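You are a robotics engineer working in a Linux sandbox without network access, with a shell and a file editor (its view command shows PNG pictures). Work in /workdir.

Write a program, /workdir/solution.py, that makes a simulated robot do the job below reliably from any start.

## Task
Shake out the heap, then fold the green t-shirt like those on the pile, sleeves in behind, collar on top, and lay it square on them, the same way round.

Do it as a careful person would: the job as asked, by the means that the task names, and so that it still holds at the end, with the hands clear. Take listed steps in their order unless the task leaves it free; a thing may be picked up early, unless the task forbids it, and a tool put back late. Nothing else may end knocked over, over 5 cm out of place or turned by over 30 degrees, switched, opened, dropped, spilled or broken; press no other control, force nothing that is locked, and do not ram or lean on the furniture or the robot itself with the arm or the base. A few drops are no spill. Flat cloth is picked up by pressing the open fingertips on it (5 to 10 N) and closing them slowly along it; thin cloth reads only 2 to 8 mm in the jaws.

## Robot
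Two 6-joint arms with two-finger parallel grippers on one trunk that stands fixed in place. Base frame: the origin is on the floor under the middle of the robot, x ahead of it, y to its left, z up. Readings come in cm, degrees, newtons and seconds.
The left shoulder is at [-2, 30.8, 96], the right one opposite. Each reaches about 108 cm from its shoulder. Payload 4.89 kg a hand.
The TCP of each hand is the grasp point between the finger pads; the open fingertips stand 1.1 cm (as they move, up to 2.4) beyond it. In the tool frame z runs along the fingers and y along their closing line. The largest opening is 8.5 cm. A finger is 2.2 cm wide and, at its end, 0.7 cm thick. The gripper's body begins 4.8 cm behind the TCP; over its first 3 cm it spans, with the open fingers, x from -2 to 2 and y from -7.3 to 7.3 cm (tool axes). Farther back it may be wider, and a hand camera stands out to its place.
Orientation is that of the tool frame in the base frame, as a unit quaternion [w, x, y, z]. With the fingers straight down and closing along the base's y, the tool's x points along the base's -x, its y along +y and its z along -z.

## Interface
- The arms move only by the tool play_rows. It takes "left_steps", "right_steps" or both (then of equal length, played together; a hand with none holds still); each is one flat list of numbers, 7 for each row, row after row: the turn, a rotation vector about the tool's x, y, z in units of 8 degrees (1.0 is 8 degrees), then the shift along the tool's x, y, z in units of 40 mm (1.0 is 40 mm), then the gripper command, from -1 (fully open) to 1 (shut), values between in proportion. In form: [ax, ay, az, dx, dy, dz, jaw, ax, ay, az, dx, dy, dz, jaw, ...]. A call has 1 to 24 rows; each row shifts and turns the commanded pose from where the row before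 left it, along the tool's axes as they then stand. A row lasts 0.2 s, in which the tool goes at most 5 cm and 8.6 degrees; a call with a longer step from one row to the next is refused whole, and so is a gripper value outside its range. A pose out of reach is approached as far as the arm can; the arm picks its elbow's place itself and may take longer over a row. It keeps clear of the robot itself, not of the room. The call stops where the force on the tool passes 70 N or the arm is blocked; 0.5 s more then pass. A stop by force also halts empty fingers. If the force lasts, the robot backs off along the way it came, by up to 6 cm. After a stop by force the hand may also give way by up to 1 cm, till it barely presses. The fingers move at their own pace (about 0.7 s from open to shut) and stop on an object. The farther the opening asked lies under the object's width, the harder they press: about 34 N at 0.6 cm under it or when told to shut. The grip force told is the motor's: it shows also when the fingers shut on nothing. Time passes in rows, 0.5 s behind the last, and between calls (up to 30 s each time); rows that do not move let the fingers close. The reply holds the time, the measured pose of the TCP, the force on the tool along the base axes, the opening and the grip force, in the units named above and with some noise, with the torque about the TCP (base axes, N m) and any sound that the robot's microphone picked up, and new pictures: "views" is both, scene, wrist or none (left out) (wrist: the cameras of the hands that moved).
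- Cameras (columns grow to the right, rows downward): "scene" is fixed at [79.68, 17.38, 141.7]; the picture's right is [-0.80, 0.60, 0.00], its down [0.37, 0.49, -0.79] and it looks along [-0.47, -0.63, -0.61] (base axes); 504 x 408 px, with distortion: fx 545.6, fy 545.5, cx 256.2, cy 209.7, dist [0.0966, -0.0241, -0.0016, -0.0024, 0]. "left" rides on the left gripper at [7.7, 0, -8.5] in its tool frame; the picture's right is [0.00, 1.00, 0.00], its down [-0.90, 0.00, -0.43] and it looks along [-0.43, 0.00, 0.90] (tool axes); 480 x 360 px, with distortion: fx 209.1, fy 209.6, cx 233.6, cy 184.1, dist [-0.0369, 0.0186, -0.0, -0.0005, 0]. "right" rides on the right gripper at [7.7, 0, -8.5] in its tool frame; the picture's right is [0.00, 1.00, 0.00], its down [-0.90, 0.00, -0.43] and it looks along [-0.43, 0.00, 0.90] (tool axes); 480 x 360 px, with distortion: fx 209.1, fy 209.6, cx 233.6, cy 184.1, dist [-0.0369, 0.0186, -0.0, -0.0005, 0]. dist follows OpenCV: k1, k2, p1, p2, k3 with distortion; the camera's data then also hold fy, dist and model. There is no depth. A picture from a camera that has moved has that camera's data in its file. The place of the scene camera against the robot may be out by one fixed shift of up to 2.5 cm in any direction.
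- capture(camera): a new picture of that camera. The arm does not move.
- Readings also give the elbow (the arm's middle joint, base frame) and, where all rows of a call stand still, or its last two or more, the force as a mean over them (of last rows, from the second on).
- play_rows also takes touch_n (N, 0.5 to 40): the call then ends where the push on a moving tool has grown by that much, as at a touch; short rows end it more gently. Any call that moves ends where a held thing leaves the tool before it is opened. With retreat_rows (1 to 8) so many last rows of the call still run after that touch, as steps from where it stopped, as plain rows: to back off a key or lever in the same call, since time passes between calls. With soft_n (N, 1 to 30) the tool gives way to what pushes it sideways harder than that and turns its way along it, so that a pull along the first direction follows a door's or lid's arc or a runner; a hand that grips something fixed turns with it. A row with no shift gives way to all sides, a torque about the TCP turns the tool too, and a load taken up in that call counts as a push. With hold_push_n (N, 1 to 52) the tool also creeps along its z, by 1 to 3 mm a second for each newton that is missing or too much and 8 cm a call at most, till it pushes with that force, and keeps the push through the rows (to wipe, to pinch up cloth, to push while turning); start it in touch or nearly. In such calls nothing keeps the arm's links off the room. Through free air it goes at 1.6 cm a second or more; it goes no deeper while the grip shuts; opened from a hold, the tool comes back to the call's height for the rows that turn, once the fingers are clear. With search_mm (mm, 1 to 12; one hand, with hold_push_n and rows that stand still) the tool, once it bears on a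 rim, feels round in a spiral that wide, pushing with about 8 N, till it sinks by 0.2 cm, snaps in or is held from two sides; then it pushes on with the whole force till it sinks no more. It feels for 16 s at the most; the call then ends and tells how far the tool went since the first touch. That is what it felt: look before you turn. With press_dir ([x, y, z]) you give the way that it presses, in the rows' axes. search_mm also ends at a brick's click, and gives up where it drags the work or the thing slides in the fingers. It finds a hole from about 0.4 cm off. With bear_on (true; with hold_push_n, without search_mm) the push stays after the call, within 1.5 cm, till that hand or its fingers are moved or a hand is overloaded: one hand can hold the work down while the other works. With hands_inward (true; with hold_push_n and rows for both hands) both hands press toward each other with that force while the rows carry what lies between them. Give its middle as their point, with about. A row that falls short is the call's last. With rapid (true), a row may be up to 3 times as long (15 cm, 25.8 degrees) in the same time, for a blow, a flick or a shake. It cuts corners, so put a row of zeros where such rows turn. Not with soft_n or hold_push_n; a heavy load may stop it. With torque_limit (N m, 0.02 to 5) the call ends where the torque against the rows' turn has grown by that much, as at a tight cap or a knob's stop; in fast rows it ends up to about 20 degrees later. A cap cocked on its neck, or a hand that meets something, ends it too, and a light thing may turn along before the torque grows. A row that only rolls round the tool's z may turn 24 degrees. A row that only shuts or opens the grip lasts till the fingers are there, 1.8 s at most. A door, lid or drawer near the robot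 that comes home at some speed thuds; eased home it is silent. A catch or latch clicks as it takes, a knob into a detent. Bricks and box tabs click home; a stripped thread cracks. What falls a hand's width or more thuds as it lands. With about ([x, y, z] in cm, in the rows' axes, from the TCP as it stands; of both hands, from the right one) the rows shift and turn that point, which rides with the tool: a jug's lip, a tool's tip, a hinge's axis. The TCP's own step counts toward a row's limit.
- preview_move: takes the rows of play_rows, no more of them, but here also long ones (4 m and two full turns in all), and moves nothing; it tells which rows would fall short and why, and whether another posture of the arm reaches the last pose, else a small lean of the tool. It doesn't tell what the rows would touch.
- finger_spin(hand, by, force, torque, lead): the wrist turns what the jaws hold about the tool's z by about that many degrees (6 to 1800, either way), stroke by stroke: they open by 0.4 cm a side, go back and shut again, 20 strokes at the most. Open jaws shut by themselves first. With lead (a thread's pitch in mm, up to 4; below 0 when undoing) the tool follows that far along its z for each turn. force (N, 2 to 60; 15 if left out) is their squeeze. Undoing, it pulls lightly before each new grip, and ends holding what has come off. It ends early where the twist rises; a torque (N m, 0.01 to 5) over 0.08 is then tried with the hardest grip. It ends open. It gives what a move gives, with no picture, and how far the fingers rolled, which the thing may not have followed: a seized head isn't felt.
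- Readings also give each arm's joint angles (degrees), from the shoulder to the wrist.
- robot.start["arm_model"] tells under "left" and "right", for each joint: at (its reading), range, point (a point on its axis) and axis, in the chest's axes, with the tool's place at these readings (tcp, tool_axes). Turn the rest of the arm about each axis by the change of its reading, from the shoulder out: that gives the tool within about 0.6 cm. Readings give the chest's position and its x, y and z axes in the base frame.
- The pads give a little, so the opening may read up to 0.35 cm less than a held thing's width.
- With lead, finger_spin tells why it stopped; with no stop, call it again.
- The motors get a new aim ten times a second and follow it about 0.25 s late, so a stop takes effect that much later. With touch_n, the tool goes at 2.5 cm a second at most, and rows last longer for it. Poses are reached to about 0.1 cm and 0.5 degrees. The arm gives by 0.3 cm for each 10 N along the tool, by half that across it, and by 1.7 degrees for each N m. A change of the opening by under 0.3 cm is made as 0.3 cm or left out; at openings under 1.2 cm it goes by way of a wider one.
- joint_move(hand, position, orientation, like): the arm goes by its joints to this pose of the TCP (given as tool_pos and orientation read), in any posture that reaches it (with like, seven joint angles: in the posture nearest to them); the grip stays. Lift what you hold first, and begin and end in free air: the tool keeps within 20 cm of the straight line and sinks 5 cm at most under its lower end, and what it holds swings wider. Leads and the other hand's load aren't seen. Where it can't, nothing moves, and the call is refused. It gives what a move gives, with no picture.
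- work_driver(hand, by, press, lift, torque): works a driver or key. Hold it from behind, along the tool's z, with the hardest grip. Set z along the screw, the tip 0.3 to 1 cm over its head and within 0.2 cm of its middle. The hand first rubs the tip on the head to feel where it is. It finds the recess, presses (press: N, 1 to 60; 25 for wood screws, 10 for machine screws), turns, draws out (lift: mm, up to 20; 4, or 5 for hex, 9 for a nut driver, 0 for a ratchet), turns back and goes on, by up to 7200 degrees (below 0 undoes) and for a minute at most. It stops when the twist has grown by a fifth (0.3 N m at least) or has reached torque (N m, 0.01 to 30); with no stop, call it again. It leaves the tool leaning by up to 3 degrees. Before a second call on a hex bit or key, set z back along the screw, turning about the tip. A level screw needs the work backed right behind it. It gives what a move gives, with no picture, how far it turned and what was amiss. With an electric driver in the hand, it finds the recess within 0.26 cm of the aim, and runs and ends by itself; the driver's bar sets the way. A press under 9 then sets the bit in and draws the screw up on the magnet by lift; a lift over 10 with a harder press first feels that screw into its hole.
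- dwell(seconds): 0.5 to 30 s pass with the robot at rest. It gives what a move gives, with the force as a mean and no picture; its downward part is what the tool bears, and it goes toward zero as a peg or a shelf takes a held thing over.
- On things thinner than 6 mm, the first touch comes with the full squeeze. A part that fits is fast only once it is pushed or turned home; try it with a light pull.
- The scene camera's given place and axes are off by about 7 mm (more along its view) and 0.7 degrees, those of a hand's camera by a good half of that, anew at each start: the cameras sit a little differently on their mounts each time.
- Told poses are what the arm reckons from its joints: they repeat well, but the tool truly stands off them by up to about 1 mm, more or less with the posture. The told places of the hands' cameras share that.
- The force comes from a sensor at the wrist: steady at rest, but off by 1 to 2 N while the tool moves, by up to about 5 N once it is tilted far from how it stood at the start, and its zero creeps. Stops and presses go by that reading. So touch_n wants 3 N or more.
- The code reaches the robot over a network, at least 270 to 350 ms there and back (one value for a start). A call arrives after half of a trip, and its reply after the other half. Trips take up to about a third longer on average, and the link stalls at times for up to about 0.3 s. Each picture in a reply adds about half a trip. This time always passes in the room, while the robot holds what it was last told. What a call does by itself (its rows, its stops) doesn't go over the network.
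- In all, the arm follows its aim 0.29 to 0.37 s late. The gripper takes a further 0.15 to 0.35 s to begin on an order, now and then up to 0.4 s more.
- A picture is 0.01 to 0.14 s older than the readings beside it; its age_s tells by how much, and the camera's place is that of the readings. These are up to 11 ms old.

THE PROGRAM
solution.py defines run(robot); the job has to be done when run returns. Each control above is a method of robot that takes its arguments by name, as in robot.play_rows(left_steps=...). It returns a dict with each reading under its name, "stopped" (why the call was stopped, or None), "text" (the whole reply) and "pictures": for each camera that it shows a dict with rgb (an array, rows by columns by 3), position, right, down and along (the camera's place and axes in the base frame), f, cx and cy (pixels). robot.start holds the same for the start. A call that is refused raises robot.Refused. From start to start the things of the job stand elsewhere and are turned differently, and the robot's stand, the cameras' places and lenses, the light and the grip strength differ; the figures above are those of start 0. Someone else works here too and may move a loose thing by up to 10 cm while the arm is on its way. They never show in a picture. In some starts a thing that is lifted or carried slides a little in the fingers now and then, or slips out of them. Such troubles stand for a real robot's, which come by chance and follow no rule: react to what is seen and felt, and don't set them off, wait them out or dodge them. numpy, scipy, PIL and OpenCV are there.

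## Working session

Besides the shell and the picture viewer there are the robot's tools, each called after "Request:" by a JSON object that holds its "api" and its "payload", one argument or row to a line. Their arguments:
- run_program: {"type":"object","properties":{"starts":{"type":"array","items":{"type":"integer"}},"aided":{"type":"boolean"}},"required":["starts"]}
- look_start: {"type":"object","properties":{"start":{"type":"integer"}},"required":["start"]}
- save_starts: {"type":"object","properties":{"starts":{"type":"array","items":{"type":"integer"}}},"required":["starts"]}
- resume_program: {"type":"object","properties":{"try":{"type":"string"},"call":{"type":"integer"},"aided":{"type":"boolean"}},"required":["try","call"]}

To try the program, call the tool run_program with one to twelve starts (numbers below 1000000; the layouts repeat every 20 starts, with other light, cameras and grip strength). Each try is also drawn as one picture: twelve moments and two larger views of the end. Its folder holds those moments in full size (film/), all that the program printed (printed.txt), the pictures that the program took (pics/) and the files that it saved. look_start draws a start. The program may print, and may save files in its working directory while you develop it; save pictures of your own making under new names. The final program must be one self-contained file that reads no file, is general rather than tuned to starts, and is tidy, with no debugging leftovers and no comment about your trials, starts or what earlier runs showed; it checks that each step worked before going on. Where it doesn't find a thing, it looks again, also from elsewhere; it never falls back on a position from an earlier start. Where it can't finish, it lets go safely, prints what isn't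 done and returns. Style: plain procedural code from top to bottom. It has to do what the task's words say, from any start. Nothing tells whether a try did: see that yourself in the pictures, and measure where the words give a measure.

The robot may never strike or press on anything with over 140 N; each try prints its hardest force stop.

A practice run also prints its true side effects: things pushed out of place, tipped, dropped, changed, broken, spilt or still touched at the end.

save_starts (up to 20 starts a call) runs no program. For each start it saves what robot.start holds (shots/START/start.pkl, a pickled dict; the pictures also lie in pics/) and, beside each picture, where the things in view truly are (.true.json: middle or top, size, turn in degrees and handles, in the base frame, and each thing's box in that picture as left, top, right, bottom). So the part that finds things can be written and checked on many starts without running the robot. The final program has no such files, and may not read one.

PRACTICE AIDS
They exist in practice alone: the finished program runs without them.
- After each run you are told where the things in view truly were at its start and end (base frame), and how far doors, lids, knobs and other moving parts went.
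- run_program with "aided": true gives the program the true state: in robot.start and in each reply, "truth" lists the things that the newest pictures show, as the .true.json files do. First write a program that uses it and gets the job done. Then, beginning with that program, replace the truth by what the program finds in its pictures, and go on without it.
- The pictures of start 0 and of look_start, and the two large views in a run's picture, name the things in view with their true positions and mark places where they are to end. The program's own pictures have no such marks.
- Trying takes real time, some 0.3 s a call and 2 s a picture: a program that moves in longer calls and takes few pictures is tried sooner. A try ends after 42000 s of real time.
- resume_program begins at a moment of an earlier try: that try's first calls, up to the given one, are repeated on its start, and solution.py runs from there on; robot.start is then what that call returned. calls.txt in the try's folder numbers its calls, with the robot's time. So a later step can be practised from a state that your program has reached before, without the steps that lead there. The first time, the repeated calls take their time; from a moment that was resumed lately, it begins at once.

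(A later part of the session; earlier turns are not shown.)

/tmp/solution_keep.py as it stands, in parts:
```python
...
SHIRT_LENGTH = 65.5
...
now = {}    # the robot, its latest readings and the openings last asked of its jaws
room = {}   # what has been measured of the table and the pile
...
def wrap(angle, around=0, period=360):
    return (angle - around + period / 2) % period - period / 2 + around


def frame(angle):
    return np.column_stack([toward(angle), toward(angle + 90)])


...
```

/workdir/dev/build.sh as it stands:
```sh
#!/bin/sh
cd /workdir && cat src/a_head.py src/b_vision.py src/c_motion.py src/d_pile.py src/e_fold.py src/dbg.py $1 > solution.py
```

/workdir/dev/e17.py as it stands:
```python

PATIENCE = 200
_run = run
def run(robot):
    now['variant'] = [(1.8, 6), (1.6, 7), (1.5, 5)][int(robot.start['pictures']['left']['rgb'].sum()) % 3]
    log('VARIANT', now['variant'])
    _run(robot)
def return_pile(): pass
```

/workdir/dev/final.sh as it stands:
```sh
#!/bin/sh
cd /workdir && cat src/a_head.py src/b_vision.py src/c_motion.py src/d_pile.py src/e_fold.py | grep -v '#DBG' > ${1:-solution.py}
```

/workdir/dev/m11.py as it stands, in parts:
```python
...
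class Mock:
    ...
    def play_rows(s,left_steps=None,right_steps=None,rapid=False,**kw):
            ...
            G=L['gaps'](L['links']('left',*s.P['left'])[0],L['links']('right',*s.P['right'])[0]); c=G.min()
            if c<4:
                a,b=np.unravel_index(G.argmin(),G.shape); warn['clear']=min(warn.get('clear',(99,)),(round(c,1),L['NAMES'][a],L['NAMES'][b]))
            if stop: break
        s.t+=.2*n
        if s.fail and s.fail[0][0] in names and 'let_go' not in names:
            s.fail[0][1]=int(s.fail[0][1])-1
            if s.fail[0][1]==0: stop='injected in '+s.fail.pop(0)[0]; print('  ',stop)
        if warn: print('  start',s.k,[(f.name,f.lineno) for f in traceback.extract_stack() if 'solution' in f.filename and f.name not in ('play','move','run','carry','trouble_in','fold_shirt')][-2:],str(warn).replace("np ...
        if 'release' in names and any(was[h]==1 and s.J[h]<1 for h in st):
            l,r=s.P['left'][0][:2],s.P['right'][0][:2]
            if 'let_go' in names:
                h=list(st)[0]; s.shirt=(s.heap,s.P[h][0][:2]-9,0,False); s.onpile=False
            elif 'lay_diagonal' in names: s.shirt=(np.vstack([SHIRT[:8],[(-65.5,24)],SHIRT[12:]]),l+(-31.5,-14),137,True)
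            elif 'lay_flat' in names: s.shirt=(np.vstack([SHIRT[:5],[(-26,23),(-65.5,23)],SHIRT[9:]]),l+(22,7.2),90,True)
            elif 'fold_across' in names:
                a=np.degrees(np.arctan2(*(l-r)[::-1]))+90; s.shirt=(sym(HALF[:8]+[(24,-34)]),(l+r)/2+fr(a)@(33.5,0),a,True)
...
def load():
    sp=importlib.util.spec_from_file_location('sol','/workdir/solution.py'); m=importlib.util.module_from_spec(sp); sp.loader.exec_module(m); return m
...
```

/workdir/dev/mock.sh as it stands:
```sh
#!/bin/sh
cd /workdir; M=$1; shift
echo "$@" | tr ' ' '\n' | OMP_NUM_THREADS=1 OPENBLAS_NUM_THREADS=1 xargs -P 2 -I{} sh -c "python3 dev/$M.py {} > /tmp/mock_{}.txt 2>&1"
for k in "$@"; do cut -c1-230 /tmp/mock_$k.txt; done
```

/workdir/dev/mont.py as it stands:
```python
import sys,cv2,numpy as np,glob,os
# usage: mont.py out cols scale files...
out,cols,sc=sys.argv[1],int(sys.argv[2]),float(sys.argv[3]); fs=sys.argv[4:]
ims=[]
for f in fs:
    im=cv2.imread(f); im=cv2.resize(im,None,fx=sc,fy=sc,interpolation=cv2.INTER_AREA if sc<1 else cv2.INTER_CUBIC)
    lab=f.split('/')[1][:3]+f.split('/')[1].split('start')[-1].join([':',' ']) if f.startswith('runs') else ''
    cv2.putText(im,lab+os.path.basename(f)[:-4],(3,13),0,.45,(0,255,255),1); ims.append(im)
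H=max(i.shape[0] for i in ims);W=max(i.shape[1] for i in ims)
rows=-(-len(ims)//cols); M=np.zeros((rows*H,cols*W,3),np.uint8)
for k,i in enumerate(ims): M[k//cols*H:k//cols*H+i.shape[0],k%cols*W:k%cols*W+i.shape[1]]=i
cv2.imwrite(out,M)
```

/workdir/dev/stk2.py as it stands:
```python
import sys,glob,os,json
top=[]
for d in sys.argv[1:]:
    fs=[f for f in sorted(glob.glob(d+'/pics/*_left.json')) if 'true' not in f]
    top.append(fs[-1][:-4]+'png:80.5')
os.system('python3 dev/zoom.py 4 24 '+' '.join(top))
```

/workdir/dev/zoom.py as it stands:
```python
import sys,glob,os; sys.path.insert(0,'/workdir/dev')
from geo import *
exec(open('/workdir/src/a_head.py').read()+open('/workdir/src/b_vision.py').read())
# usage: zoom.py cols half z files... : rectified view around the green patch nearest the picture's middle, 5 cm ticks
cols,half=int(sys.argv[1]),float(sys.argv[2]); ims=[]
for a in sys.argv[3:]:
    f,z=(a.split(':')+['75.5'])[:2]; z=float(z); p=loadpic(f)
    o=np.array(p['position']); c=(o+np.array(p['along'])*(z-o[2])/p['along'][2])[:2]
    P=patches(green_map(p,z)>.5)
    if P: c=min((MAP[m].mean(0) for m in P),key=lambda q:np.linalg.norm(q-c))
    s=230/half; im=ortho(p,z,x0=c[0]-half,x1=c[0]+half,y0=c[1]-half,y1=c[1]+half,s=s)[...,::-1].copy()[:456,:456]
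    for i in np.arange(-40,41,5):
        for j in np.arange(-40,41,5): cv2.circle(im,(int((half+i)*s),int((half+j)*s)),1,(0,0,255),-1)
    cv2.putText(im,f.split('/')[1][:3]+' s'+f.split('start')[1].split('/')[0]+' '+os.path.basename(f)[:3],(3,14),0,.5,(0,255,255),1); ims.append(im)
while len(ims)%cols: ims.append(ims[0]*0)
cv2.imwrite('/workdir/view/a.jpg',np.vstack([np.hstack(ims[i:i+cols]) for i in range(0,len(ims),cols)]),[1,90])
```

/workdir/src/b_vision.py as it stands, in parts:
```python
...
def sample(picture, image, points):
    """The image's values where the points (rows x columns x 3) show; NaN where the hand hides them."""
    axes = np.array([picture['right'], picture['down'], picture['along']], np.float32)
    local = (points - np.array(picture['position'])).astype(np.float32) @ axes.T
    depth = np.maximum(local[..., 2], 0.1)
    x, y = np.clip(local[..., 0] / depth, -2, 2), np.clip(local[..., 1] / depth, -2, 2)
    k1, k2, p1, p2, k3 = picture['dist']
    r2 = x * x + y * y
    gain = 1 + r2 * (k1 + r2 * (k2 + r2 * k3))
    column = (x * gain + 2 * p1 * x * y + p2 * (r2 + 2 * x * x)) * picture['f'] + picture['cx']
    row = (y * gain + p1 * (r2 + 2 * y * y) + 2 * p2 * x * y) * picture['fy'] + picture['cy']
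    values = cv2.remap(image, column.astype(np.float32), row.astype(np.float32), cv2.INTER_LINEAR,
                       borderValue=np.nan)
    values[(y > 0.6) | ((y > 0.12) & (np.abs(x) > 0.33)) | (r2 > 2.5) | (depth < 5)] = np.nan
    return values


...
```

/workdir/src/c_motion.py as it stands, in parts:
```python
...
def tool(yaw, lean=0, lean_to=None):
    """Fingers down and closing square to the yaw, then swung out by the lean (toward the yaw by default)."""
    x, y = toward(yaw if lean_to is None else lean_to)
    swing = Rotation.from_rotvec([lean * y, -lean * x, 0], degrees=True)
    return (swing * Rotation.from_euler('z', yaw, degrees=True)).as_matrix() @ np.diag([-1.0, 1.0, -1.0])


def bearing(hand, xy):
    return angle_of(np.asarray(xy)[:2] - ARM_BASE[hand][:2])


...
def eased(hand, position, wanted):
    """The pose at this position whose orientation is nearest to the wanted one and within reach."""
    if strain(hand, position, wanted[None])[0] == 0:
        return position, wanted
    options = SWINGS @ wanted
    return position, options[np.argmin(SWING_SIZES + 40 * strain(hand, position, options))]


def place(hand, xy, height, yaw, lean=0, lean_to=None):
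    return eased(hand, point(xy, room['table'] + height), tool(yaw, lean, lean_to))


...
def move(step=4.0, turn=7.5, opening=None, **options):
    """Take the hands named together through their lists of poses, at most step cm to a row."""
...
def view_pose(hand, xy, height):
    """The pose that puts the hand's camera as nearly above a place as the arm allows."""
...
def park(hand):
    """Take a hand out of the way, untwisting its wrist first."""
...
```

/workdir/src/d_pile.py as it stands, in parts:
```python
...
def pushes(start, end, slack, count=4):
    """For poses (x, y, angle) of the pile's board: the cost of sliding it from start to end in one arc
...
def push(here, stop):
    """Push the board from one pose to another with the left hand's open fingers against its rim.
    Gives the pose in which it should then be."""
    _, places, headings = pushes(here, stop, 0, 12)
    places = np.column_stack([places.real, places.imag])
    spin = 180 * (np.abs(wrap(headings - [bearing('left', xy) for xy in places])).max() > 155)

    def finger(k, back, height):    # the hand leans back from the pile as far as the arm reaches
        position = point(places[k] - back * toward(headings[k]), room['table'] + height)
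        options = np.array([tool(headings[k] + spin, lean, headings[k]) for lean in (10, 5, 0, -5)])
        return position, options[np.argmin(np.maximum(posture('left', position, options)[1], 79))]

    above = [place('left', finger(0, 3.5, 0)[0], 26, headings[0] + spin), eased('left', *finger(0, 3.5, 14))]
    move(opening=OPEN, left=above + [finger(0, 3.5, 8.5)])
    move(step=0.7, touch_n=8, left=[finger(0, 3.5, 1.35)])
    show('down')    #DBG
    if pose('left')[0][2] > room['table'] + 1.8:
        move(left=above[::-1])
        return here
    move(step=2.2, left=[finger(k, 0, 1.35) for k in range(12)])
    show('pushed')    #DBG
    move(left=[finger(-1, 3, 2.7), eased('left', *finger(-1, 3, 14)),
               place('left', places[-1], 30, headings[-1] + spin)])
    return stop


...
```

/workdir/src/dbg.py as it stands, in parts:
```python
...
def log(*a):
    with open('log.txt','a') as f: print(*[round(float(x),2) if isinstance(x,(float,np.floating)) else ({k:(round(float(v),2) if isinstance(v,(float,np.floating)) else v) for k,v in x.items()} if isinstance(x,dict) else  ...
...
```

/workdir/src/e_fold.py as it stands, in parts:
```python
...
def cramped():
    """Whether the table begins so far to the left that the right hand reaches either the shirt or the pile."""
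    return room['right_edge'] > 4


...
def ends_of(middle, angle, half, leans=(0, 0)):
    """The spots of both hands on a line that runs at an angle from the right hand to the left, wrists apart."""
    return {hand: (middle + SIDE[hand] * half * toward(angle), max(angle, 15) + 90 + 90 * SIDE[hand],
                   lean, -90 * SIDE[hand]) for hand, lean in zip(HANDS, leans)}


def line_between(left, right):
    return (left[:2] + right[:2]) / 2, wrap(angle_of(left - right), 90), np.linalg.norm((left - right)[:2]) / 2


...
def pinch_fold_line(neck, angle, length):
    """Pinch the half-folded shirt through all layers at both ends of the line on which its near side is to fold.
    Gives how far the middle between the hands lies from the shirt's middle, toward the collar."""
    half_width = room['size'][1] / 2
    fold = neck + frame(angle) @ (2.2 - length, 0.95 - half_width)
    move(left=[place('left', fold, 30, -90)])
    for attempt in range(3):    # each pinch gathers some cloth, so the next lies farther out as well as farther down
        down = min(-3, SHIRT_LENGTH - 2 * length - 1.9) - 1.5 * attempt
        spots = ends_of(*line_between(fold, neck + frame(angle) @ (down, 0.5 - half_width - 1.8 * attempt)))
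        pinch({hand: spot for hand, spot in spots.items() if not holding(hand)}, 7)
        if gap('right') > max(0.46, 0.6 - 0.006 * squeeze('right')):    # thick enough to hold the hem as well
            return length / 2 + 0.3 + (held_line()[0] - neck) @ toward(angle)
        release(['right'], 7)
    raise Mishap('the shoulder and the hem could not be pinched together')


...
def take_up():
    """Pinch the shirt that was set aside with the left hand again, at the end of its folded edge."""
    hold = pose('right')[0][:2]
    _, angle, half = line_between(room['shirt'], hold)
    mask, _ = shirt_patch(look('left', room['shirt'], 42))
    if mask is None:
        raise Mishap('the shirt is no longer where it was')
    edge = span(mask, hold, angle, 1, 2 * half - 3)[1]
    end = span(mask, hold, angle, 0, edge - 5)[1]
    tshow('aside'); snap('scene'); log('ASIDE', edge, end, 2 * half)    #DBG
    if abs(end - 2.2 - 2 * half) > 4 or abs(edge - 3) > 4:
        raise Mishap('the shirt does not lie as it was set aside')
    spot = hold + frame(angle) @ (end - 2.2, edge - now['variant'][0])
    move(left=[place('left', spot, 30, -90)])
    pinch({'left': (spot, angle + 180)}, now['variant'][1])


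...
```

```bash
cd /workdir; for k in 1557 1577 1597 1617 1637 1657; do echo "=== $k"; grep -E "VARIANT|ASIDE|MISHAP|HALF|T aside|STOP|short|   neck|T stacked|T over" runs/034_start$k/log.txt | sed 's/np.float64//g; s/np.float32//g; s/array//g; s/\([0-9]\.[0-9][0-9]\)[0-9]*/\1/g' | cut -c1-260 | head -12; done; echo; grep -E "PUSH|^down|^pushed" runs/034_start1557/log.txt | cut -c1-200 | head; grep -E "^pinched|^slack|T front" runs/034_start1657/log.txt | tail -7 | cut -c1-220
```

```text
=== 1557
VARIANT (1.6, 7)
MISHAP fold_shirt: the left hand fell short t 91.1 | l [68.81, 100.77, 104.66] F[-0.5, 0.2, 1.1] gap 8.52 g 0.1 j -175.4 | r [48.1, -35.07, 115.85] F[-0.3, 0.1, 0.2] gap 8.52 g 0.0 j -9.1
MISHAP fold_shirt: the left hand fell short t 114.2 | l [69.23, 98.82, 104.53] F[-0.5, -0.1, 1.2] gap 8.52 g 0.2 j -175.4 | r [48.11, -35.07, 115.84] F[-0.2, 0.3, -0.1] gap 8.52 g 0.1 j -9.1
MISHAP fold_shirt: the left hand fell short t 137.5 | l [69.27, 98.92, 104.42] F[-0.3, 0.8, 0.5] gap 8.52 g 0.0 j -175.3 | r [48.11, -35.06, 115.84] F[-0.1, 0.2, 0.4] gap 8.52 g 0.0 j -9.1
MISHAP fold_shirt: the left hand fell short t 161.0 | l [69.3, 98.62, 104.53] F[-0.3, 0.5, 0.9] gap 8.52 g 0.0 j -175.3 | r [48.11, -35.07, 115.84] F[-0.5, 0.6, 0.5] gap 8.52 g 0.0 j -9.1
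MISHAP fold_shirt: the left hand fell short t 184.7 | l [69.39, 98.81, 104.62] F[0.2, 0.2, 1.0] gap 8.52 g 0.1 j -175.3 | r [48.09, -35.08, 115.83] F[-0.7, 0.4, 0.1] gap 8.52 g 0.0 j -9.1
MISHAP fold_shirt: the left hand fell short t 208.5 | l [69.28, 98.89, 104.46] F[-0.1, 0.2, 0.7] gap 8.52 g 0.0 j -175.3 | r [48.11, -35.04, 115.86] F[-0.1, 0.1, 0.2] gap 8.52 g 0.1 j -9.0
=== 1577
VARIANT (1.6, 7)
HALF [((-33.95), (-2.75)), ((-32.44), (-0.11)), ((-32.61), (0.15)), ((-33.37), (-0.72)), ((-33.07), (-6.47))] ((-22.80), (21.81)) clear 65.75
   T over own [[64.5, 36.5, 90.3], [64.4, 32.6, 122.0], [66.3, 40.1, 110.7], [73.7, 37.7, 82.6]] neck [64.0, 25.0, 116.7] open 0.08 top 132.1 corners [[62.6, 26.5, 124.5], [63.6, 22.8, 124.5], [83.2, 52.1, 99.3], [76.9, 54.3, 125.5]]
   T aside own [[76.4, 30.9, 74.8], [76.1, 30.3, 75.2], [87.1, 31.6, 74.7], [76.6, 38.5, 74.1]] neck [76.4, 21.0, 74.2] open 0.24 top 79.5 corners [[68.0, 27.9, 75.1], [85.7, 15.3, 73.2], [102.6, 43.1, 76.6], [86.6, 55.2, 75.4]]
ASIDE 2.49 30.82 26.91
   T over own [[35.5, 44.6, 94.5], [40.5, 39.0, 125.3], [36.0, 47.6, 115.1], [42.1, 50.4, 87.0]] neck [40.4, 32.6, 119.4] open 0.08 top 138.3 corners [[33.0, 64.8, 102.6], [41.1, 31.4, 124.4], [45.1, 32.8, 127.3], [37.6, 64.0, 108.6]]
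   T stacked own [[48.0, 46.0, 79.9], [44.0, 43.5, 79.9], [53.0, 52.0, 80.0], [46.1, 52.0, 78.9]] neck [49.8, 36.2, 79.0] open 0.29 top 83.7 corners [[35.1, 69.7, 80.2], [36.6, 37.0, 80.5], [63.5, 39.7, 80.8], [60.8, 70.9, 82.1]]
   neck [-1.19  0.75] turn 1.49 out [-1.94 -0.98] [1.08 1.52] rough 0.0
=== 1597
VARIANT (1.5, 5)
HALF [((-34.75), (-3.24)), ((-34.52), (-0.64)), ((-34.58), (-0.45)), ((-34.86), (-2.74)), ((-34.92), (-14.79))] ((-23.48), (22.58)) clear 63.25
   T over own [[64.9, 31.8, 92.0], [65.0, 30.4, 119.5], [64.2, 36.5, 108.8], [75.8, 35.1, 86.1]] neck [60.4, 29.5, 117.0] open 0.1 top 131.7 corners [[59.8, 28.8, 110.6], [62.4, 23.6, 124.7], [85.6, 47.2, 100.7], [75.7, 53.7, 121.5]]
   T aside own [[75.6, 27.9, 74.1], [76.6, 27.4, 75.4], [86.4, 25.8, 75.5], [84.6, 31.8, 74.1]] neck [75.0, 19.9, 74.2] open 0.23 top 79.6 corners [[66.2, 27.1, 76.7], [83.2, 14.6, 72.9], [101.3, 41.9, 76.0], [86.0, 54.4, 77.3]]
ASIDE 1.06 30.25 27.97
   T over own [[37.0, 39.7, 95.5], [39.3, 35.8, 122.7], [35.9, 41.9, 112.1], [42.8, 48.0, 89.9]] neck [37.5, 31.3, 120.0] open 0.08 top 136.9 corners [[34.2, 62.4, 128.2], [35.4, 32.3, 113.5], [42.8, 29.4, 125.7], [41.8, 64.4, 104.4]]
   T stacked own [[48.4, 41.9, 79.0], [45.4, 40.7, 79.7], [56.3, 46.3, 80.8], [49.2, 49.3, 78.9]] neck [48.5, 34.0, 79.0] open 0.27 top 84.6 corners [[35.0, 68.2, 80.9], [36.3, 33.9, 79.5], [61.9, 36.7, 80.0], [59.1, 67.7, 82.1]]
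   neck [ 1.27 -0.44] turn 1.82 out [0.12 0.51] [2.14 0.83] rough 24.19
MISHAP fold_shirt: the folded shirt does not lie smooth and square on the pile t 376.1 | l [48.26, 81.26, 108.95] F[0.4, -0.2, -1.7] gap 8.51 g 0.0 j -56.5 | r [48.01, -35.01, 115.91] F[-0.3, 0.5, 0.2] gap 8.51 g 0.1 j -9.1
=== 1617
VARIANT (1.8, 6)
HALF [((-35.02), (-2.81)), ((-34.31), (-0.09)), ((-32.46), (-0.03)), ((-33.61), (-1.76)), ((-34.03), (-12.46))] ((-23.60), (23.46)) clear 64.5
   T over own [[62.9, 34.1, 90.8], [65.8, 31.9, 121.1], [66.0, 37.6, 110.0], [71.7, 36.4, 83.4]] neck [62.2, 25.4, 117.0] open 0.09 top 132.0 corners [[59.3, 24.8, 109.9], [64.5, 22.0, 122.2], [86.6, 50.3, 97.7], [77.6, 54.4, 123.8]]
   T aside own [[74.4, 28.7, 74.1], [77.0, 29.5, 75.9], [87.2, 28.5, 75.5], [75.9, 35.1, 74.1]] neck [74.7, 20.4, 74.2] open 0.22 top 80.4 corners [[67.2, 23.2, 74.3], [83.6, 15.5, 71.6], [101.2, 41.8, 77.5], [86.2, 54.5, 77.3]]
ASIDE 2.19 30.47 28.28
   T over own [[34.6, 41.1, 95.5], [40.7, 38.9, 124.6], [37.7, 42.9, 113.3], [42.7, 47.6, 87.7]] neck [41.3, 30.6, 120.8] open 0.09 top 137.1 corners [[34.8, 62.4, 128.9], [40.5, 29.9, 114.0], [45.3, 28.9, 127.6], [42.0, 67.5, 103.1]]
   T stacked own [[48.4, 43.3, 79.0], [45.1, 43.0, 79.7], [54.2, 47.3, 79.6], [47.0, 49.0, 78.9]] neck [48.5, 34.7, 79.0] open 0.3 top 84.0 corners [[36.2, 69.4, 80.5], [35.4, 35.7, 80.6], [63.3, 37.1, 79.5], [61.6, 68.7, 80.3]]
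   neck [ 0.12 -0.76] turn 0.17 out [-1.09 -0.55] [1.89 1.76] rough 0.25
=== 1637
VARIANT (1.5, 5)
HALF [((-34.01), (-2.82)), ((-33.93), (-0.39)), ((-33.66), (-0.34)), ((-33.51), (-1.86)), ((-33.77), (-12.07))] ((-23.51), (23.67)) clear 64.0
   T over own [[63.7, 31.0, 90.2], [63.3, 29.7, 120.6], [66.2, 40.0, 108.1], [70.5, 35.4, 82.7]] neck [63.4, 24.9, 117.4] open 0.08 top 131.0 corners [[60.6, 23.8, 110.2], [64.1, 22.3, 123.9], [83.0, 52.0, 97.8], [76.7, 54.9, 123.3]]
   T aside own [[74.7, 26.4, 74.1], [74.6, 26.6, 74.6], [90.0, 28.4, 74.9], [74.6, 35.0, 74.1]] neck [74.9, 21.0, 74.2] open 0.25 top 78.7 corners [[67.6, 24.3, 74.2], [85.8, 14.3, 72.3], [104.0, 41.3, 76.4], [85.3, 54.2, 76.7]]
ASIDE 1.76 30.37 28.8
   T over own [[38.5, 36.8, 93.8], [39.0, 34.6, 123.3], [35.9, 46.5, 112.1], [40.9, 46.1, 86.8]] neck [41.9, 30.9, 120.9] open 0.07 top 136.5 corners [[33.9, 62.5, 128.6], [40.8, 29.4, 113.3], [44.2, 29.0, 128.5], [44.0, 63.4, 101.3]]
   T stacked own [[49.0, 38.9, 79.0], [45.0, 39.5, 79.1], [55.9, 51.0, 80.1], [43.6, 47.5, 78.9]] neck [48.0, 35.2, 79.0] open 0.27 top 83.4 corners [[36.6, 69.2, 80.1], [36.3, 35.8, 80.8], [63.1, 37.0, 79.5], [60.9, 68.3, 80.0]]
   neck [ 0.36 -0.28] turn -3.26 out [0.22 0.55] [1.67 1.19] rough 0.0
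=== 1657
VARIANT (1.5, 5)
HALF [((-35.14), (-3.38)), ((-34.57), (-0.53)), ((-33.55), (-0.10)), ((-33.77), (-0.67)), ((-33.61), (-10.34))] ((-22.15), (23.96)) clear 64.0
MISHAP fold_shirt: the shoulder and the hem could not be pinched together t 332.4 | l [64.85, 55.34, 77.15] F[-1.0, -0.8, 7.8] gap 0.84 g 42.9 j -164.5 | r [40.19, 44.2, 86.75] F[-0.5, 0.6, -1.8] gap 7.0 g 0.1 j 41.5

PUSH from [59.96 98.02 -9.23] to [ 48.  94. -90.] via [ 75.  89. -30.]
down t 51.5 | l [38.64, 111.01, 75.23] F[0.0, 0.5, -0.4] gap 8.52 g 0.0 j -87.2 | r [48.09, -35.06, 115.86] F[-0.5, 0.1, 0.4] gap 8.52 g 0.1 j -9.1
pushed t 55.0 | l [62.73, 107.14, 75.31] F[-4.0, 3.3, -0.1] gap 8.52 g 0.5 j -90.5 | r [48.07, -35.06, 115.87] F[-0.4, 0.4, 0.4] gap 8.52 g 0.1 j -9.1
PUSH from [ 75.22  89.87 -28.08] to [ 48.  94. -90.] via [ 54.  98. -80.]
down t 73.3 | l [91.13, 70.56, 75.2] F[-0.2, 0.5, 0.7] gap 8.52 g 0.1 j 124.9 | r [48.1, -35.08, 115.85] F[-0.1, 0.1, 0.2] gap 8.52 g 0.2 j -9.1
pushed t 79.1 | l [48.03, 77.05, 75.57] F[1.9, -4.0, 0.8] gap 8.52 g 0.0 j 49.0 | r [48.11, -35.07, 115.84] F[-0.5, 0.8, -0.1] gap 8.52 g 0.1 j -9.1
PUSH from [ 53.51  99.54 -78.02] to [ 48.  94. -90.] via [ 47.  95. -90.]
PUSH from [ 53.52  99.59 -78.08] to [ 48.  94. -90.] via [ 47.  95. -93.]
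PUSH from [ 53.52  99.58 -78.02] to [ 48.  94. -90.] via [ 47.  95. -93.]
PUSH from [ 53.54  99.56 -78.06] to [ 48.  94. -90.] via [ 47.  95. -93.]
   T front own [[33.5, 19.0, 57.2], [72.2, 20.1, 58.3], [93.4, 53.9, 74.4], [46.1, 57.2, 74.1]] neck [58.6, 69.6, 74.2] open 0.7 top 76.3 corners [[33.8, 17.9, 60.1], [74.7, 16.2, 58.2], [94.3, 53.0, 74.7], [37.7, 66.5, 
pinched t 241.6 | l [75.04, 34.43, 76.64] F[-1.5, 0.3, 6.7] gap 0.4 g 42.7 j -157.9 | r [36.54, 36.16, 76.65] F[0.8, -0.2, 6.8] gap 0.4 g 12.0 j 44.5
   T front own [[55.0, 20.7, 65.5], [42.6, 47.3, 74.4], [43.5, 58.0, 74.1], [70.8, 17.7, 61.3]] neck [42.3, 29.2, 74.2] open 0.46 top 77.6 corners [[38.6, 59.1, 75.5], [49.9, 18.2, 73.1], [82.6, 23.2, 75.0], [63.1, 63.3,
slack t 292.6 | l [64.83, 55.32, 77.15] F[-0.9, -0.1, 7.0] gap 0.84 g 43.3 j -164.5 | r [40.6, 42.84, 76.69] F[1.5, -0.9, 7.0] gap 0.53 g 5.8 j 32.2
pinched t 296.2 | l [64.83, 55.33, 77.15] F[-1.0, -0.1, 7.0] gap 0.84 g 42.8 j -164.5 | r [40.57, 42.82, 76.72] F[0.0, 0.5, 1.6] gap 0.35 g 32.6 j 32.2
pinched t 311.7 | l [64.85, 55.34, 77.14] F[-1.1, -0.5, 7.8] gap 0.84 g 42.6 j -164.5 | r [41.09, 45.17, 76.73] F[1.2, 1.8, 7.7] gap 0.44 g 43.3 j 36.5
pinched t 327.5 | l [64.85, 55.34, 77.15] F[-1.3, -0.5, 7.8] gap 0.84 g 42.7 j -164.5 | r [41.47, 47.17, 76.86] F[0.5, 2.7, 9.7] gap 0.4 g 43.1 j 41.8
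```

```bash
cd /workdir; cp old/clean_027.py solution.py; python3 dev/stk2.py runs/034_start1577 runs/034_start1597 runs/034_start1617 runs/034_start1637 2>&1 | tail -3; cat dev/stk.py | head -30; ls runs/034_start1597/pics/*.png | tail -6
```

```text
import sys,glob,os,json
top=[];side=[]
for d in sys.argv[1:]:
    fs=[f for f in sorted(glob.glob(d+'/pics/*_left.json')) if 'true' not in f]; H=[json.load(open(f))['position'][2]-74 for f in fs]
    for k in range(len(fs)-1):
        if abs(H[k]-56)<.6 and abs(H[k+1]-28)<.6: top.append(fs[k][:-4]+'png:80.5'); side.append(fs[k+1][:-4]+'png')
os.system('python3 dev/zoom.py 4 24 '+' '.join(top)); os.system('python3 dev/mont.py view/b.jpg 4 1 '+' '.join(side))
runs/034_start1597/pics/139_left.png
runs/034_start1597/pics/140_scene.png
runs/034_start1597/pics/149_scene.png
runs/034_start1597/pics/158_left.png
runs/034_start1597/pics/160_left.png
runs/034_start1597/pics/162_scene.png
```

Request:
{"api": "run_program", "payload": {
  "starts": [1677]
}}

```text
start 1677: the program ran to its end; ended at 79 s after 32 calls; force stops 0; side effects: none; picture: runs/035_start1677/film.png
truly, at the start (base frame, cm): green t-shirt middle [76.6, 36.8, 78.1], its own corners (two of the hem, then the upper outer ends) [[88.6, 31.4, 74.3], [74.1, 35.2, 74.2], [89.6, 42.6, 74.2], [81.7, 27.3, 74.1]], the middle of its top edge [65.6, 44.3, 74.8], 13% lying open
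truly, at the end (base frame, cm): green t-shirt middle [76.6, 36.8, 78.1], its own corners (two of the hem, then the upper outer ends) [[88.6, 31.4, 74.3], [74.1, 35.2, 74.2], [89.6, 42.6, 74.2], [81.7, 27.3, 74.1]], the middle of its top edge [65.6, 44.3, 74.8], 13% lying open
Nothing is done: too little of the table is within reach of the right hand.
```

```bash
cd /workdir; python3 dev/stk.py runs/034_start1577 runs/034_start1597 runs/034_start1617 runs/034_start1637 runs/033_start1423 runs/033_start1411 runs/033_start1400 runs/033_start1416
```

```text
(no output)
```

View /workdir/view/a.jpg

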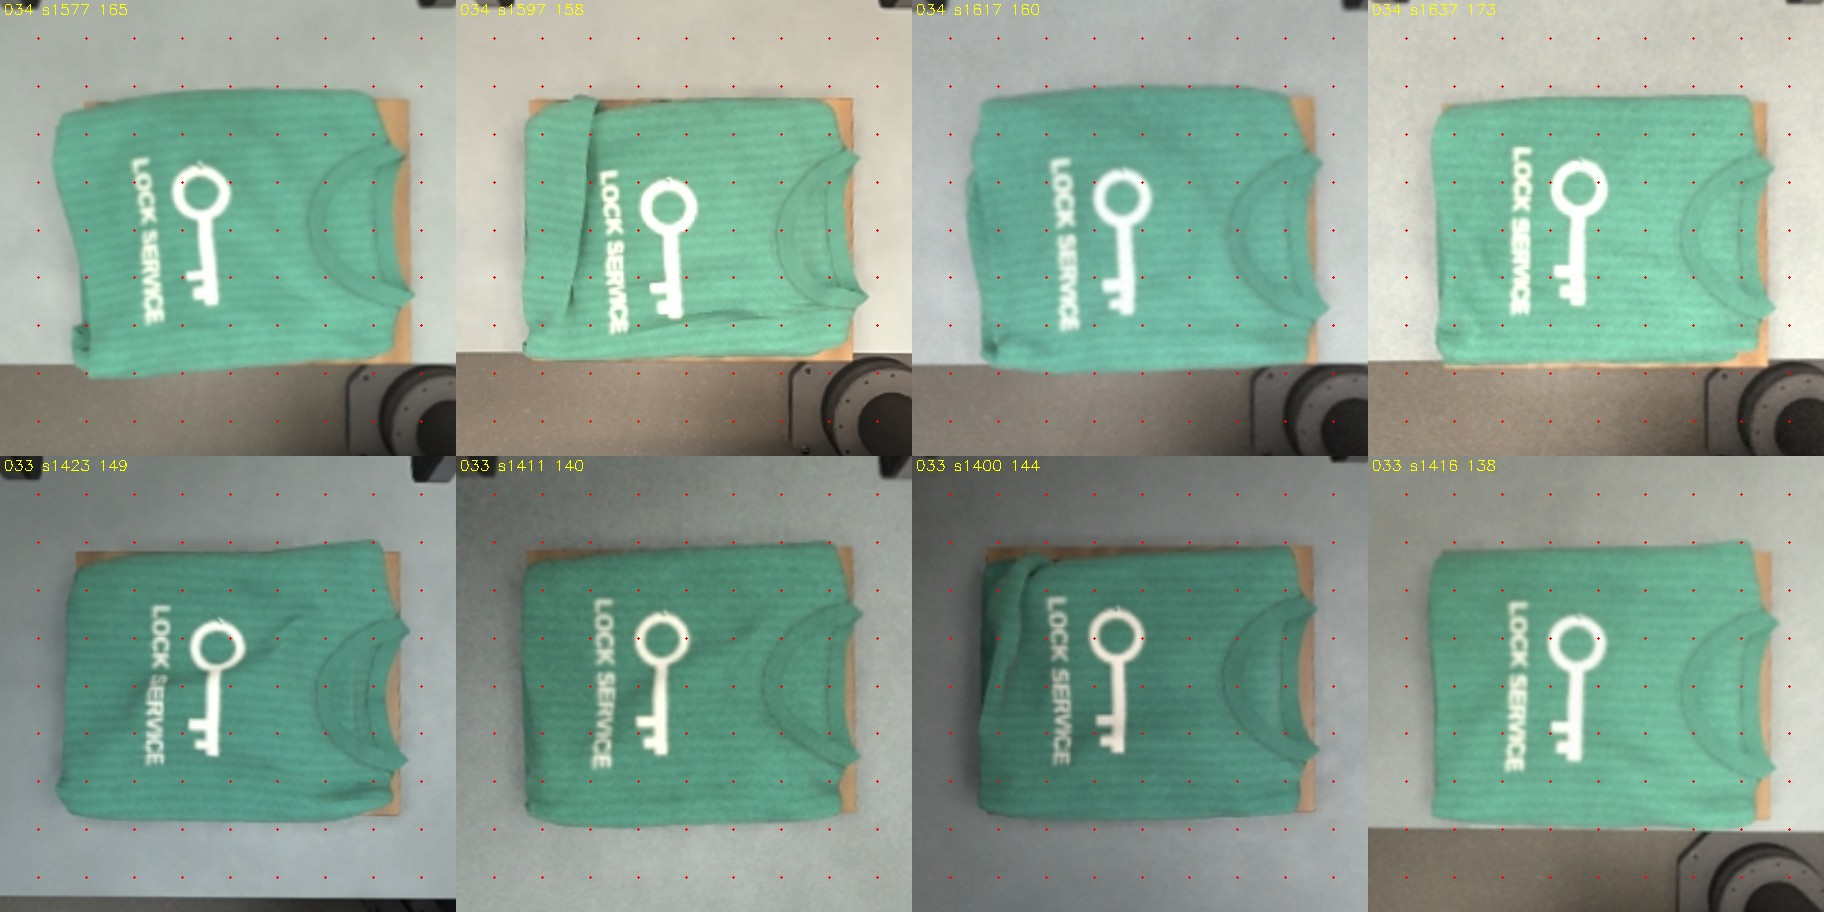

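```bash
cd /workdir; cat > dev/h4.py <<'E'
import sys,re,glob,numpy as np
np.set_printoptions(precision=1,suppress=True,floatmode='fixed')
def fr(a): a=np.radians(a); return np.array([[np.cos(a),-np.sin(a)],[np.sin(a),np.cos(a)]])
def own(l): return np.array(eval(l.split('own ')[1].split(' neck')[0])),np.array(eval(l.split('neck ')[1].split(' open')[0]))
def hands(l): return [np.array(eval(x)) for x in re.findall(r'\| [lr] (\[.*?\])',l)]
for f in sorted(glob.glob('runs/0[23]*/log.txt')):
    Ls=open(f).read().split('\n')
    for i,l in enumerate(Ls):
        if l.startswith('cross hang') and 'T cross' in Ls[i+1] and 'T front' in Ls[i+2]:
            L,R=hands(l); a=np.degrees(np.arctan2(*(L-R)[1::-1]))+90
            C,n=own(Ls[i+1]); h=np.r_[(C[1]-(L+R)/2)[:2]@fr(a),C[1][2]-L[2]]
            C,n=own(Ls[i+2]); m=re.search(r'\]\), (?:np.float64\()?(-?[\d.]+)',Ls[i+3])
            if not m: continue
            b=float(m.group(1)); q=(C[1]-n)[:2]@fr(b); gs=[]
            ln=re.findall(r'-?\d+\.\d+',Ls[i+4].replace('float64',''))
            for k in Ls[i+4:]:
                if k.startswith(('over','MISHAP')): break
                if k.startswith('pinched'): gs.append('%s %s/%s'%((hands(k)[1]-n)[:2]@fr(b),*re.findall(r'gap ([\d.]+) g ([\d.]+)',k)[1]))
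            print(f[5:-8].replace('start',''),'hang',h,'lie',q,'len',ln[2][1:5],*gs,'FAIL' if 'pinched together' in k else '')
E
python3 dev/h4.py
```

```text
020_10009 hang [ -3.9 -15.1 -32.8] lie [ -4.3 -16.4] len 33.2 [ -2.6 -12.9] 0.82/15.5 
020_1002 hang [ -1.4 -21.6 -33.6] lie [ -0.8 -21.4] len 32.8 [ -3.2 -13.3] 0.7/19.0 
020_11016 hang [ -2.0 -19.9 -33.6] lie [ -3.6 -16.7] len 33.8 [ -4.4 -12.8] 0.72/12.2 
020_12011 hang [ -3.4 -19.2 -31.9] lie [ -8.0 -16.7] len 34.6 [ -5.4 -13.4] 0.55/27.8 
020_2004 hang [ -1.3 -18.7 -33.6] lie [ -2.1 -17.4] len 33.2 [ -3.3 -13.2] 0.79/16.9 
020_3005 hang [ -2.5 -20.3 -33.8] lie [ -4.7 -21.2] len 34.7 [ -5.6 -12.9] 0.85/10.2 
020_4007 hang [ -4.1 -18.2 -33.8] lie [ -3.2 -21.1] len 33.0 [ -3.0 -12.7] 0.68/21.0 
020_5010 hang [ -2.8 -19.4 -33.9] lie [ -2.2 -20.5] len 33.2 [ -3.1 -13.1] 0.64/17.9 
020_6015 hang [ -2.4 -20.4 -33.3] lie [ -3.4 -20.6] len 33.5 [ -4.1 -12.5] 0.65/20.1 
020_7018 hang [ -2.0 -19.8 -33.9] lie [ -2.3 -20.6] len 33.6 [ -3.7 -13.0] 0.71/15.8 
020_8003 hang [ -4.6 -18.1 -31.9] lie [ -6.9 -16.5] len 32.9 [ -3.3 -12.5] 0.51/27.9 
020_9006 hang [ -4.2 -18.2 -33.4] lie [ -4.6 -17.1] len 32.8 [ -3.8 -13.4] 0.68/31.8 
023_404 hang [ -2.7 -20.3 -33.6] lie [ -2.4 -21.6] len 33.3 [ -3.6 -13.0] 0.64/15.4 
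023_420 hang [ -3.5 -17.2 -32.7] lie [ -4.2 -17.7] len 33.7 [ -3.6 -12.8] 0.72/21.9 
023_443 hang [ -2.1 -20.5 -31.8] lie [-10.7 -21.7] len 35.3 [ -7.7 -13.4] 0.75/14.0 
023_473 hang [ -4.4 -17.7 -32.7] lie [ -3.6 -17.7] len 34.2 [ -5.2 -13.2] 0.68/15.1 
023_473 hang [ -3.1 -15.5 -32.6] lie [ -4.9 -17.5] len 33.8 [ -4.5 -12.9] 0.73/12.0 
023_489 hang [ -2.1 -20.7 -33.0] lie [ -4.8 -19.8] len 34.1 [ -5.7 -12.7] 0.67/22.1 
023_516 hang [ -3.3 -19.0 -31.9] lie [ -7.4 -15.6] len 34.3 [ -4.0 -14.0] 0.33/36.4 [ -5.4 -15.7] 0.26/39.8 [ -6.8 -17.5] 0.0/23.0 [ -6.9 -17.5] 0.0/32.0 
023_570 hang [ -3.2 -19.1 -33.0] lie [ -7.3 -17.4] len 33.5 [ -2.1 -13.3] 0.55/19.3 
023_585 hang [ -2.1 -18.6 -32.3] lie [ -4.3 -18.6] len 34.0 [ -3.6 -13.1] 0.63/18.8 
023_611 hang [ -3.5 -16.0 -32.8] lie [ -7.0 -18.7] len 34.2 
023_611 hang [ -4.1 -17.2 -31.3] lie [ -8.5 -17.8] len 33.7 [ -4.1 -12.8] 0.48/43.8 
023_622 hang [ -2.5 -19.7 -33.8] lie [ -0.8 -20.1] len 32.8 [ -3.2 -13.0] 0.65/15.6 
025_704 hang [ -2.2 -18.8 -33.6] lie [ -3.6 -20.2] len 33.8 [ -3.8 -12.4] 0.65/25.6 
025_720 hang [ -5.1 -18.7 -32.0] lie [ -5.7 -18.5] len 33.5 [ -3.0 -13.0] 0.64/12.8 
025_773 hang [ -1.6 -20.7 -33.8] lie [ -1.1 -22.0] len 33.2 [ -3.4 -12.9] 0.73/9.5 
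025_789 hang [ -2.0 -19.7 -33.8] lie [ -2.6 -20.2] len 33.5 [ -4.3 -13.5] 0.76/8.6 
025_789 hang [ -2.3 -19.8 -34.0] lie [ -1.1 -20.8] len 32.5 [ -3.8 -13.6] 0.68/12.0 
025_816 hang [ -3.2 -17.4 -32.6] lie [ -5.9 -16.1] len 33.9 [ -4.2 -13.1] 0.48/38.9 
025_816 hang [ -3.4 -19.9 -31.8] lie [ -9.9 -17.3] len 34.2 [ -4.6 -13.1] 0.48/39.0 
025_846 hang [ -2.0 -19.8 -32.9] lie [ -5.8 -19.5] len 33.4 [ -3.1 -13.9] 0.68/11.1 
025_885 hang [ -2.3 -20.6 -32.7] lie [ -4.5 -19.4] len 33.4 [ -4.3 -12.4] 0.68/22.2 
025_885 hang [ -2.8 -19.9 -33.6] lie [ -4.5 -19.6] len 34.2 [ -5.0 -13.0] 0.65/20.9 
025_911 hang [ -0.8 -21.3 -32.9] lie [ -1.6 -22.5] len 33.5 
025_911 hang [ -3.7 -20.5 -32.0] lie [ -8.0 -19.7] len 35.0 [ -6.8 -13.8] 0.68/16.0 
025_922 hang [ -1.4 -20.2 -33.6] lie [ -1.1 -22.2] len 33.0 [ -3.6 -12.7] 0.72/20.4 
033_1400 hang [ -1.4 -20.7 -32.4] lie [ -4.3 -20.4] len 33.8 [ -4.6 -13.6] 0.66/17.4 
033_1403 hang [ -3.2 -20.1 -33.2] lie [ -3.1 -19.1] len 31.9 
033_1411 hang [ -2.5 -20.2 -33.2] lie [ -4.3 -18.7] len 33.3 [ -3.3 -13.8] 0.64/23.1 
033_1416 hang [ -4.2 -18.2 -32.2] lie [ -7.6 -17.3] len 34.1 [ -5.3 -13.4] 0.71/17.8 
033_1417 hang [ -2.0 -20.5 -31.0] lie [ -8.0 -18.9] len 33.5 [ -3.1 -12.6] 0.35/21.6 [ -4.2 -14.4] 0.45/22.1 [ -5.6 -16.0] 0.4/21.8 FAIL
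033_1423 hang [ -4.1 -17.6 -32.0] lie [-11.6 -19.9] len 35.1 [ -7.0 -13.4] 0.68/14.0 
033_1437 hang [ -2.4 -18.9 -30.8] lie [ -9.2 -19.5] len 35.2 [ -6.0 -12.9] 0.44/33.2 [ -7.5 -14.7] 0.48/32.5 
033_1457 hang [ -0.8 -21.1 -32.5] lie [ -3.6 -21.0] len 31.9 [ -3.2 -13.5] 0.65/13.0 [-12.7  14.7] 0.6/12.0 
033_1477 hang [ -1.5 -18.9 -32.7] lie [ -5.3 -18.0] len 33.6 [ -3.1 -13.1] 0.57/14.4 
033_1497 hang [ -1.9 -17.7 -32.3] lie [ -5.6 -17.5] len 33.1 [ -2.7 -13.4] 0.4/22.9 [ -4.2 -15.1] 0.64/13.8 
033_1517 hang [ -3.6 -20.8 -30.7] lie [-10.3 -19.6] len 32.7 [ -3.0 -13.0] 0.45/43.8 [ -4.0 -14.8] 0.48/43.5 
033_1537 hang [ -2.5 -20.7 -31.9] lie [ -6.9 -20.7] len 32.7 [ -2.9 -12.9] 0.51/25.2 
034_1577 hang [  0.9 -19.2 -31.9] lie [ -6.9 -18.7] len 32.4 [ -3.6 -13.6] 0.48/10.4 [ -4.6 -15.3] 0.48/24.9 
034_1597 hang [ -4.6 -16.4 -30.5] lie [-11.6 -17.6] len 34.5 [ -5.5 -12.5] 0.49/33.3 
034_1617 hang [ -1.4 -19.0 -31.3] lie [ -9.8 -19.9] len 34.3 [ -5.1 -13.1] 0.48/32.1 
034_1637 hang [ -2.7 -18.9 -32.1] lie [ -6.0 -19.7] len 33.9 [ -4.3 -12.7] 0.65/15.9 
034_1657 hang [ -1.4 -16.3 -29.8] lie [ -8.8 -15.8] len 34.5 [ -4.9 -12.8] 0.35/32.6 [ -6.5 -14.6] 0.44/43.3 [ -7.8 -16.2] 0.4/43.1 FAIL
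```

```bash
cd /workdir; cat > dev/m12.py <<'E'
import sys,io,contextlib,collections,re,os
sys.path.insert(0,'/workdir/dev'); from m11 import *
os.makedirs('/tmp/mm'+sys.argv[1],exist_ok=True); os.chdir('/tmp/mm'+sys.argv[1])
k=int(sys.argv[1]); m=load(); r=Mock(k,m); v=LAYS[k]; rng=np.random.default_rng(k)
m.now.update(robot=r,reading=r.start,left=8.5,right=8.5)
m.room.update(table=74.,walls=np.array([v[4]+80,v[3]+153]),right_edge=v[3],near_edge=v[4],clear=v[3],size=np.array([34.5,27.3]))
r.pile[0]=np.array([0,0]); m.park('right'); C=collections.Counter(); n=0
while n<250:
    a=np.array([rng.uniform(42,80),rng.uniform(max(v[3]+35,25),min(v[3]+95,100)),rng.uniform(-110,40)]); b=a+rng.normal(size=3)*(12,15,30)
    if not np.isfinite(m.pushes(a,b,rng.choice([1,1.5,2.5]))[0]): continue
    n+=1; o=io.StringIO()
    with contextlib.redirect_stdout(io.StringIO()): m.move(left=[m.view_pose('left',a[:2],54)])
    with contextlib.redirect_stdout(o): m.push(a,b); m.move(left=[m.view_pose('left',b[:2],54)])
    w=set(re.findall(r"'(left \w+|wall|clear)':",o.getvalue())); C.update(w)
    if w and C[list(w)[0]]<3: print(np.round(a),np.round(b),o.getvalue().strip().split('\n')[0][9:])
print(k,dict(C))
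E
dev/build.sh dev/e17.py; dev/mock.sh m12 17 0
python3 - <<'E'
def sub(f,a,b):
    s=open(f).read(); assert s.count(a)==1,(f,a,s.count(a)); open(f,'w').write(s.replace(a,b))
f='src/d_pile.py'
sub(f,'''    spin = 180 * (np.abs(wrap(headings - [bearing('left', xy) for xy in places])).max() > 155)
''','''    bearings = np.array([bearing('left', xy) for xy in places])
    yaws = wrap(headings + 180 * (np.abs(wrap(headings - bearings)).max() > 155), bearings)
    half_yaws = (yaws + bearings) / 2    # by way of these the wrist does not roll against its stop
''')
sub(f,"tool(headings[k] + spin, lean, headings[k])","tool(yaws[k], lean, headings[k])")
sub(f,"26, headings[0] + spin)","30, half_yaws[0])")
sub(f,'''eased('left', *finger(-1, 3, 14)),
               place('left', places[-1], 30, headings[-1] + spin)])''','''eased('left', *finger(-1, 3, 14)), place('left', places[-1], 30, half_yaws[-1])])''')
f='src/e_fold.py'
sub(f,"edge - now['variant'][0])","edge - 1.7)")
sub(f,"now['variant'][1])","5.5)")
sub(f,'''    move(left=[place('left', fold, 30, -90)])
''','''    hem = min(-3.5, SHIRT_LENGTH - 2 * length - 2.4) - (2.5 if cramped() else 0)
    move(left=[place('left', fold, 30, -90)])
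''')
sub(f,'''        down = min(-3, SHIRT_LENGTH - 2 * length - 1.9) - 1.5 * attempt
        spots = ends_of(*line_between(fold, neck + frame(angle) @ (down, 0.5 - half_width - 1.8 * attempt)))
''','''        shoulder = neck + frame(angle) @ (hem - 2.2 * attempt, 0.5 - half_width - 1.5 * attempt)
        spots = ends_of(*line_between(fold, shoulder))
''')
E
dev/build.sh; echo AFTER; dev/mock.sh m12 17 0
```

```text
[ 54.  64. -67.] [ 66.  65. -58.] [('push', 655)] {'left near': ((16.3), 29, ([35., 59., 75.]))}
[50. 76. 10.] [65. 76. 30.] [('push', 655)] {'left near': ((17.7), 31, ([28., 68., 75.]))}
[  74.   67. -109.] [ 50.  80. -83.] [] {'left j6': (-174, ([ 63.,  81., 108.]))}
17 {'left near': 3, 'left j6': 1}
[ 51.  38. -70.] [ 66.  42. -46.] ('push', 655)] {'left near': ((16.5), 29, ([34., 27., 75.]))}
[50. 43.  7.] [ 41.  76. -23.] ('push', 662)] {'left near': ((17.4), 30, ([36., 57., 77.]))}
[ 50.  35. -47.] [ 46.  29. -32.] ('push', 654)] {'left j6': (-171, ([56., 58., 82.]))}
0 {'left near': 5, 'left j6': 1}
AFTER
[ 54.  64. -67.] [ 66.  65. -58.] [('push', 657)] {'left near': ((16.3), 29, ([35., 59., 75.]))}
[50. 76. 10.] [65. 76. 30.] [('push', 657)] {'left near': ((17.7), 31, ([28., 68., 75.]))}
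17 {'left near': 3}
[ 51.  38. -70.] [ 66.  42. -46.] ('push', 657)] {'left near': ((16.5), 29, ([34., 27., 75.]))}
[50. 43.  7.] [ 41.  76. -23.] ('push', 664)] {'left near': ((17.4), 30, ([36., 57., 77.]))}
[ 50.  35. -47.] [ 46.  29. -32.] ('push', 656)] {'left j6': (-171, ([56., 58., 82.]))}
0 {'left near': 5, 'left j6': 1}
```

```bash
cd /workdir; timeout 560 dev/mock.sh m11 0 1 2 3 4 5 6 7 8 9 10 11 12 13 14 15 16 17 18 19 | grep -v "'clear': ((3\." | cut -c1-170; dev/final.sh /tmp/clean.py; wc -l /tmp/clean.py; awk 'length>120' /tmp/clean.py; python3 -m pyflakes /tmp/clean.py 2>&1 | head; grep -n -E "log\(|show\(|truth|variant|open\(" /tmp/clean.py
```

```text
0 t 340 102 [] 6
1 t 339 102 [] 6
2 t 334 101 [] 6
  start 3 [('fold_across', 905), ('pinch', 455)] {'clear': ((2.4), 'upper', 'w2')}
3 t 347 103 [] 6
4 t 348 105 [] 7
5 t 340 102 [] 6
6 t 323 97 [] 5
7 t 321 97 [] 5
8 t 328 98 [] 5
  start 9 [('outcome', 1065), ('lay_flat', 869)] {'wall': ((1.8), 'left', 'fingers')}
9 t 338 102 [] 6
10 t 317 97 [] 5
  start 11 [('outcome', 1065), ('lay_flat', 869)] {'wall': ((1.6), 'right', 'fingers')}
11 t 322 97 [] 5
12 t 334 100 [] 6
13 t 334 101 [] 6
  start 14 [('outcome', 1065), ('lay_flat', 869)] {'wall': ((1.7), 'right', 'fingers')}
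14 t 333 100 [] 6
15 t 343 102 [] 6
16 t 358 107 [] 7
  start 17 [('fold_across', 905), ('pinch', 455)] {'clear': ((1.8), 'upper', 'w2')}
17 t 379 113 [] 6
18 t 334 100 [] 6
  start 19 [('outcome', 1065), ('lay_flat', 869)] {'wall': ((1.7), 'right', 'fingers')}
19 t 339 102 [] 6
1123 /tmp/clean.py
python3.13: No module named pyflakes
95:    red, green, blue = cv2.split(np.log(cv2.GaussianBlur(picture['rgb'].astype(np.float32), (3, 3), 0) + 8))
163:        light = np.log(picture['rgb'].astype(np.float32).mean(axis=2) + 10)
243:    light = np.log(picture['rgb'][..., 1].astype(np.float32) + 8)
```

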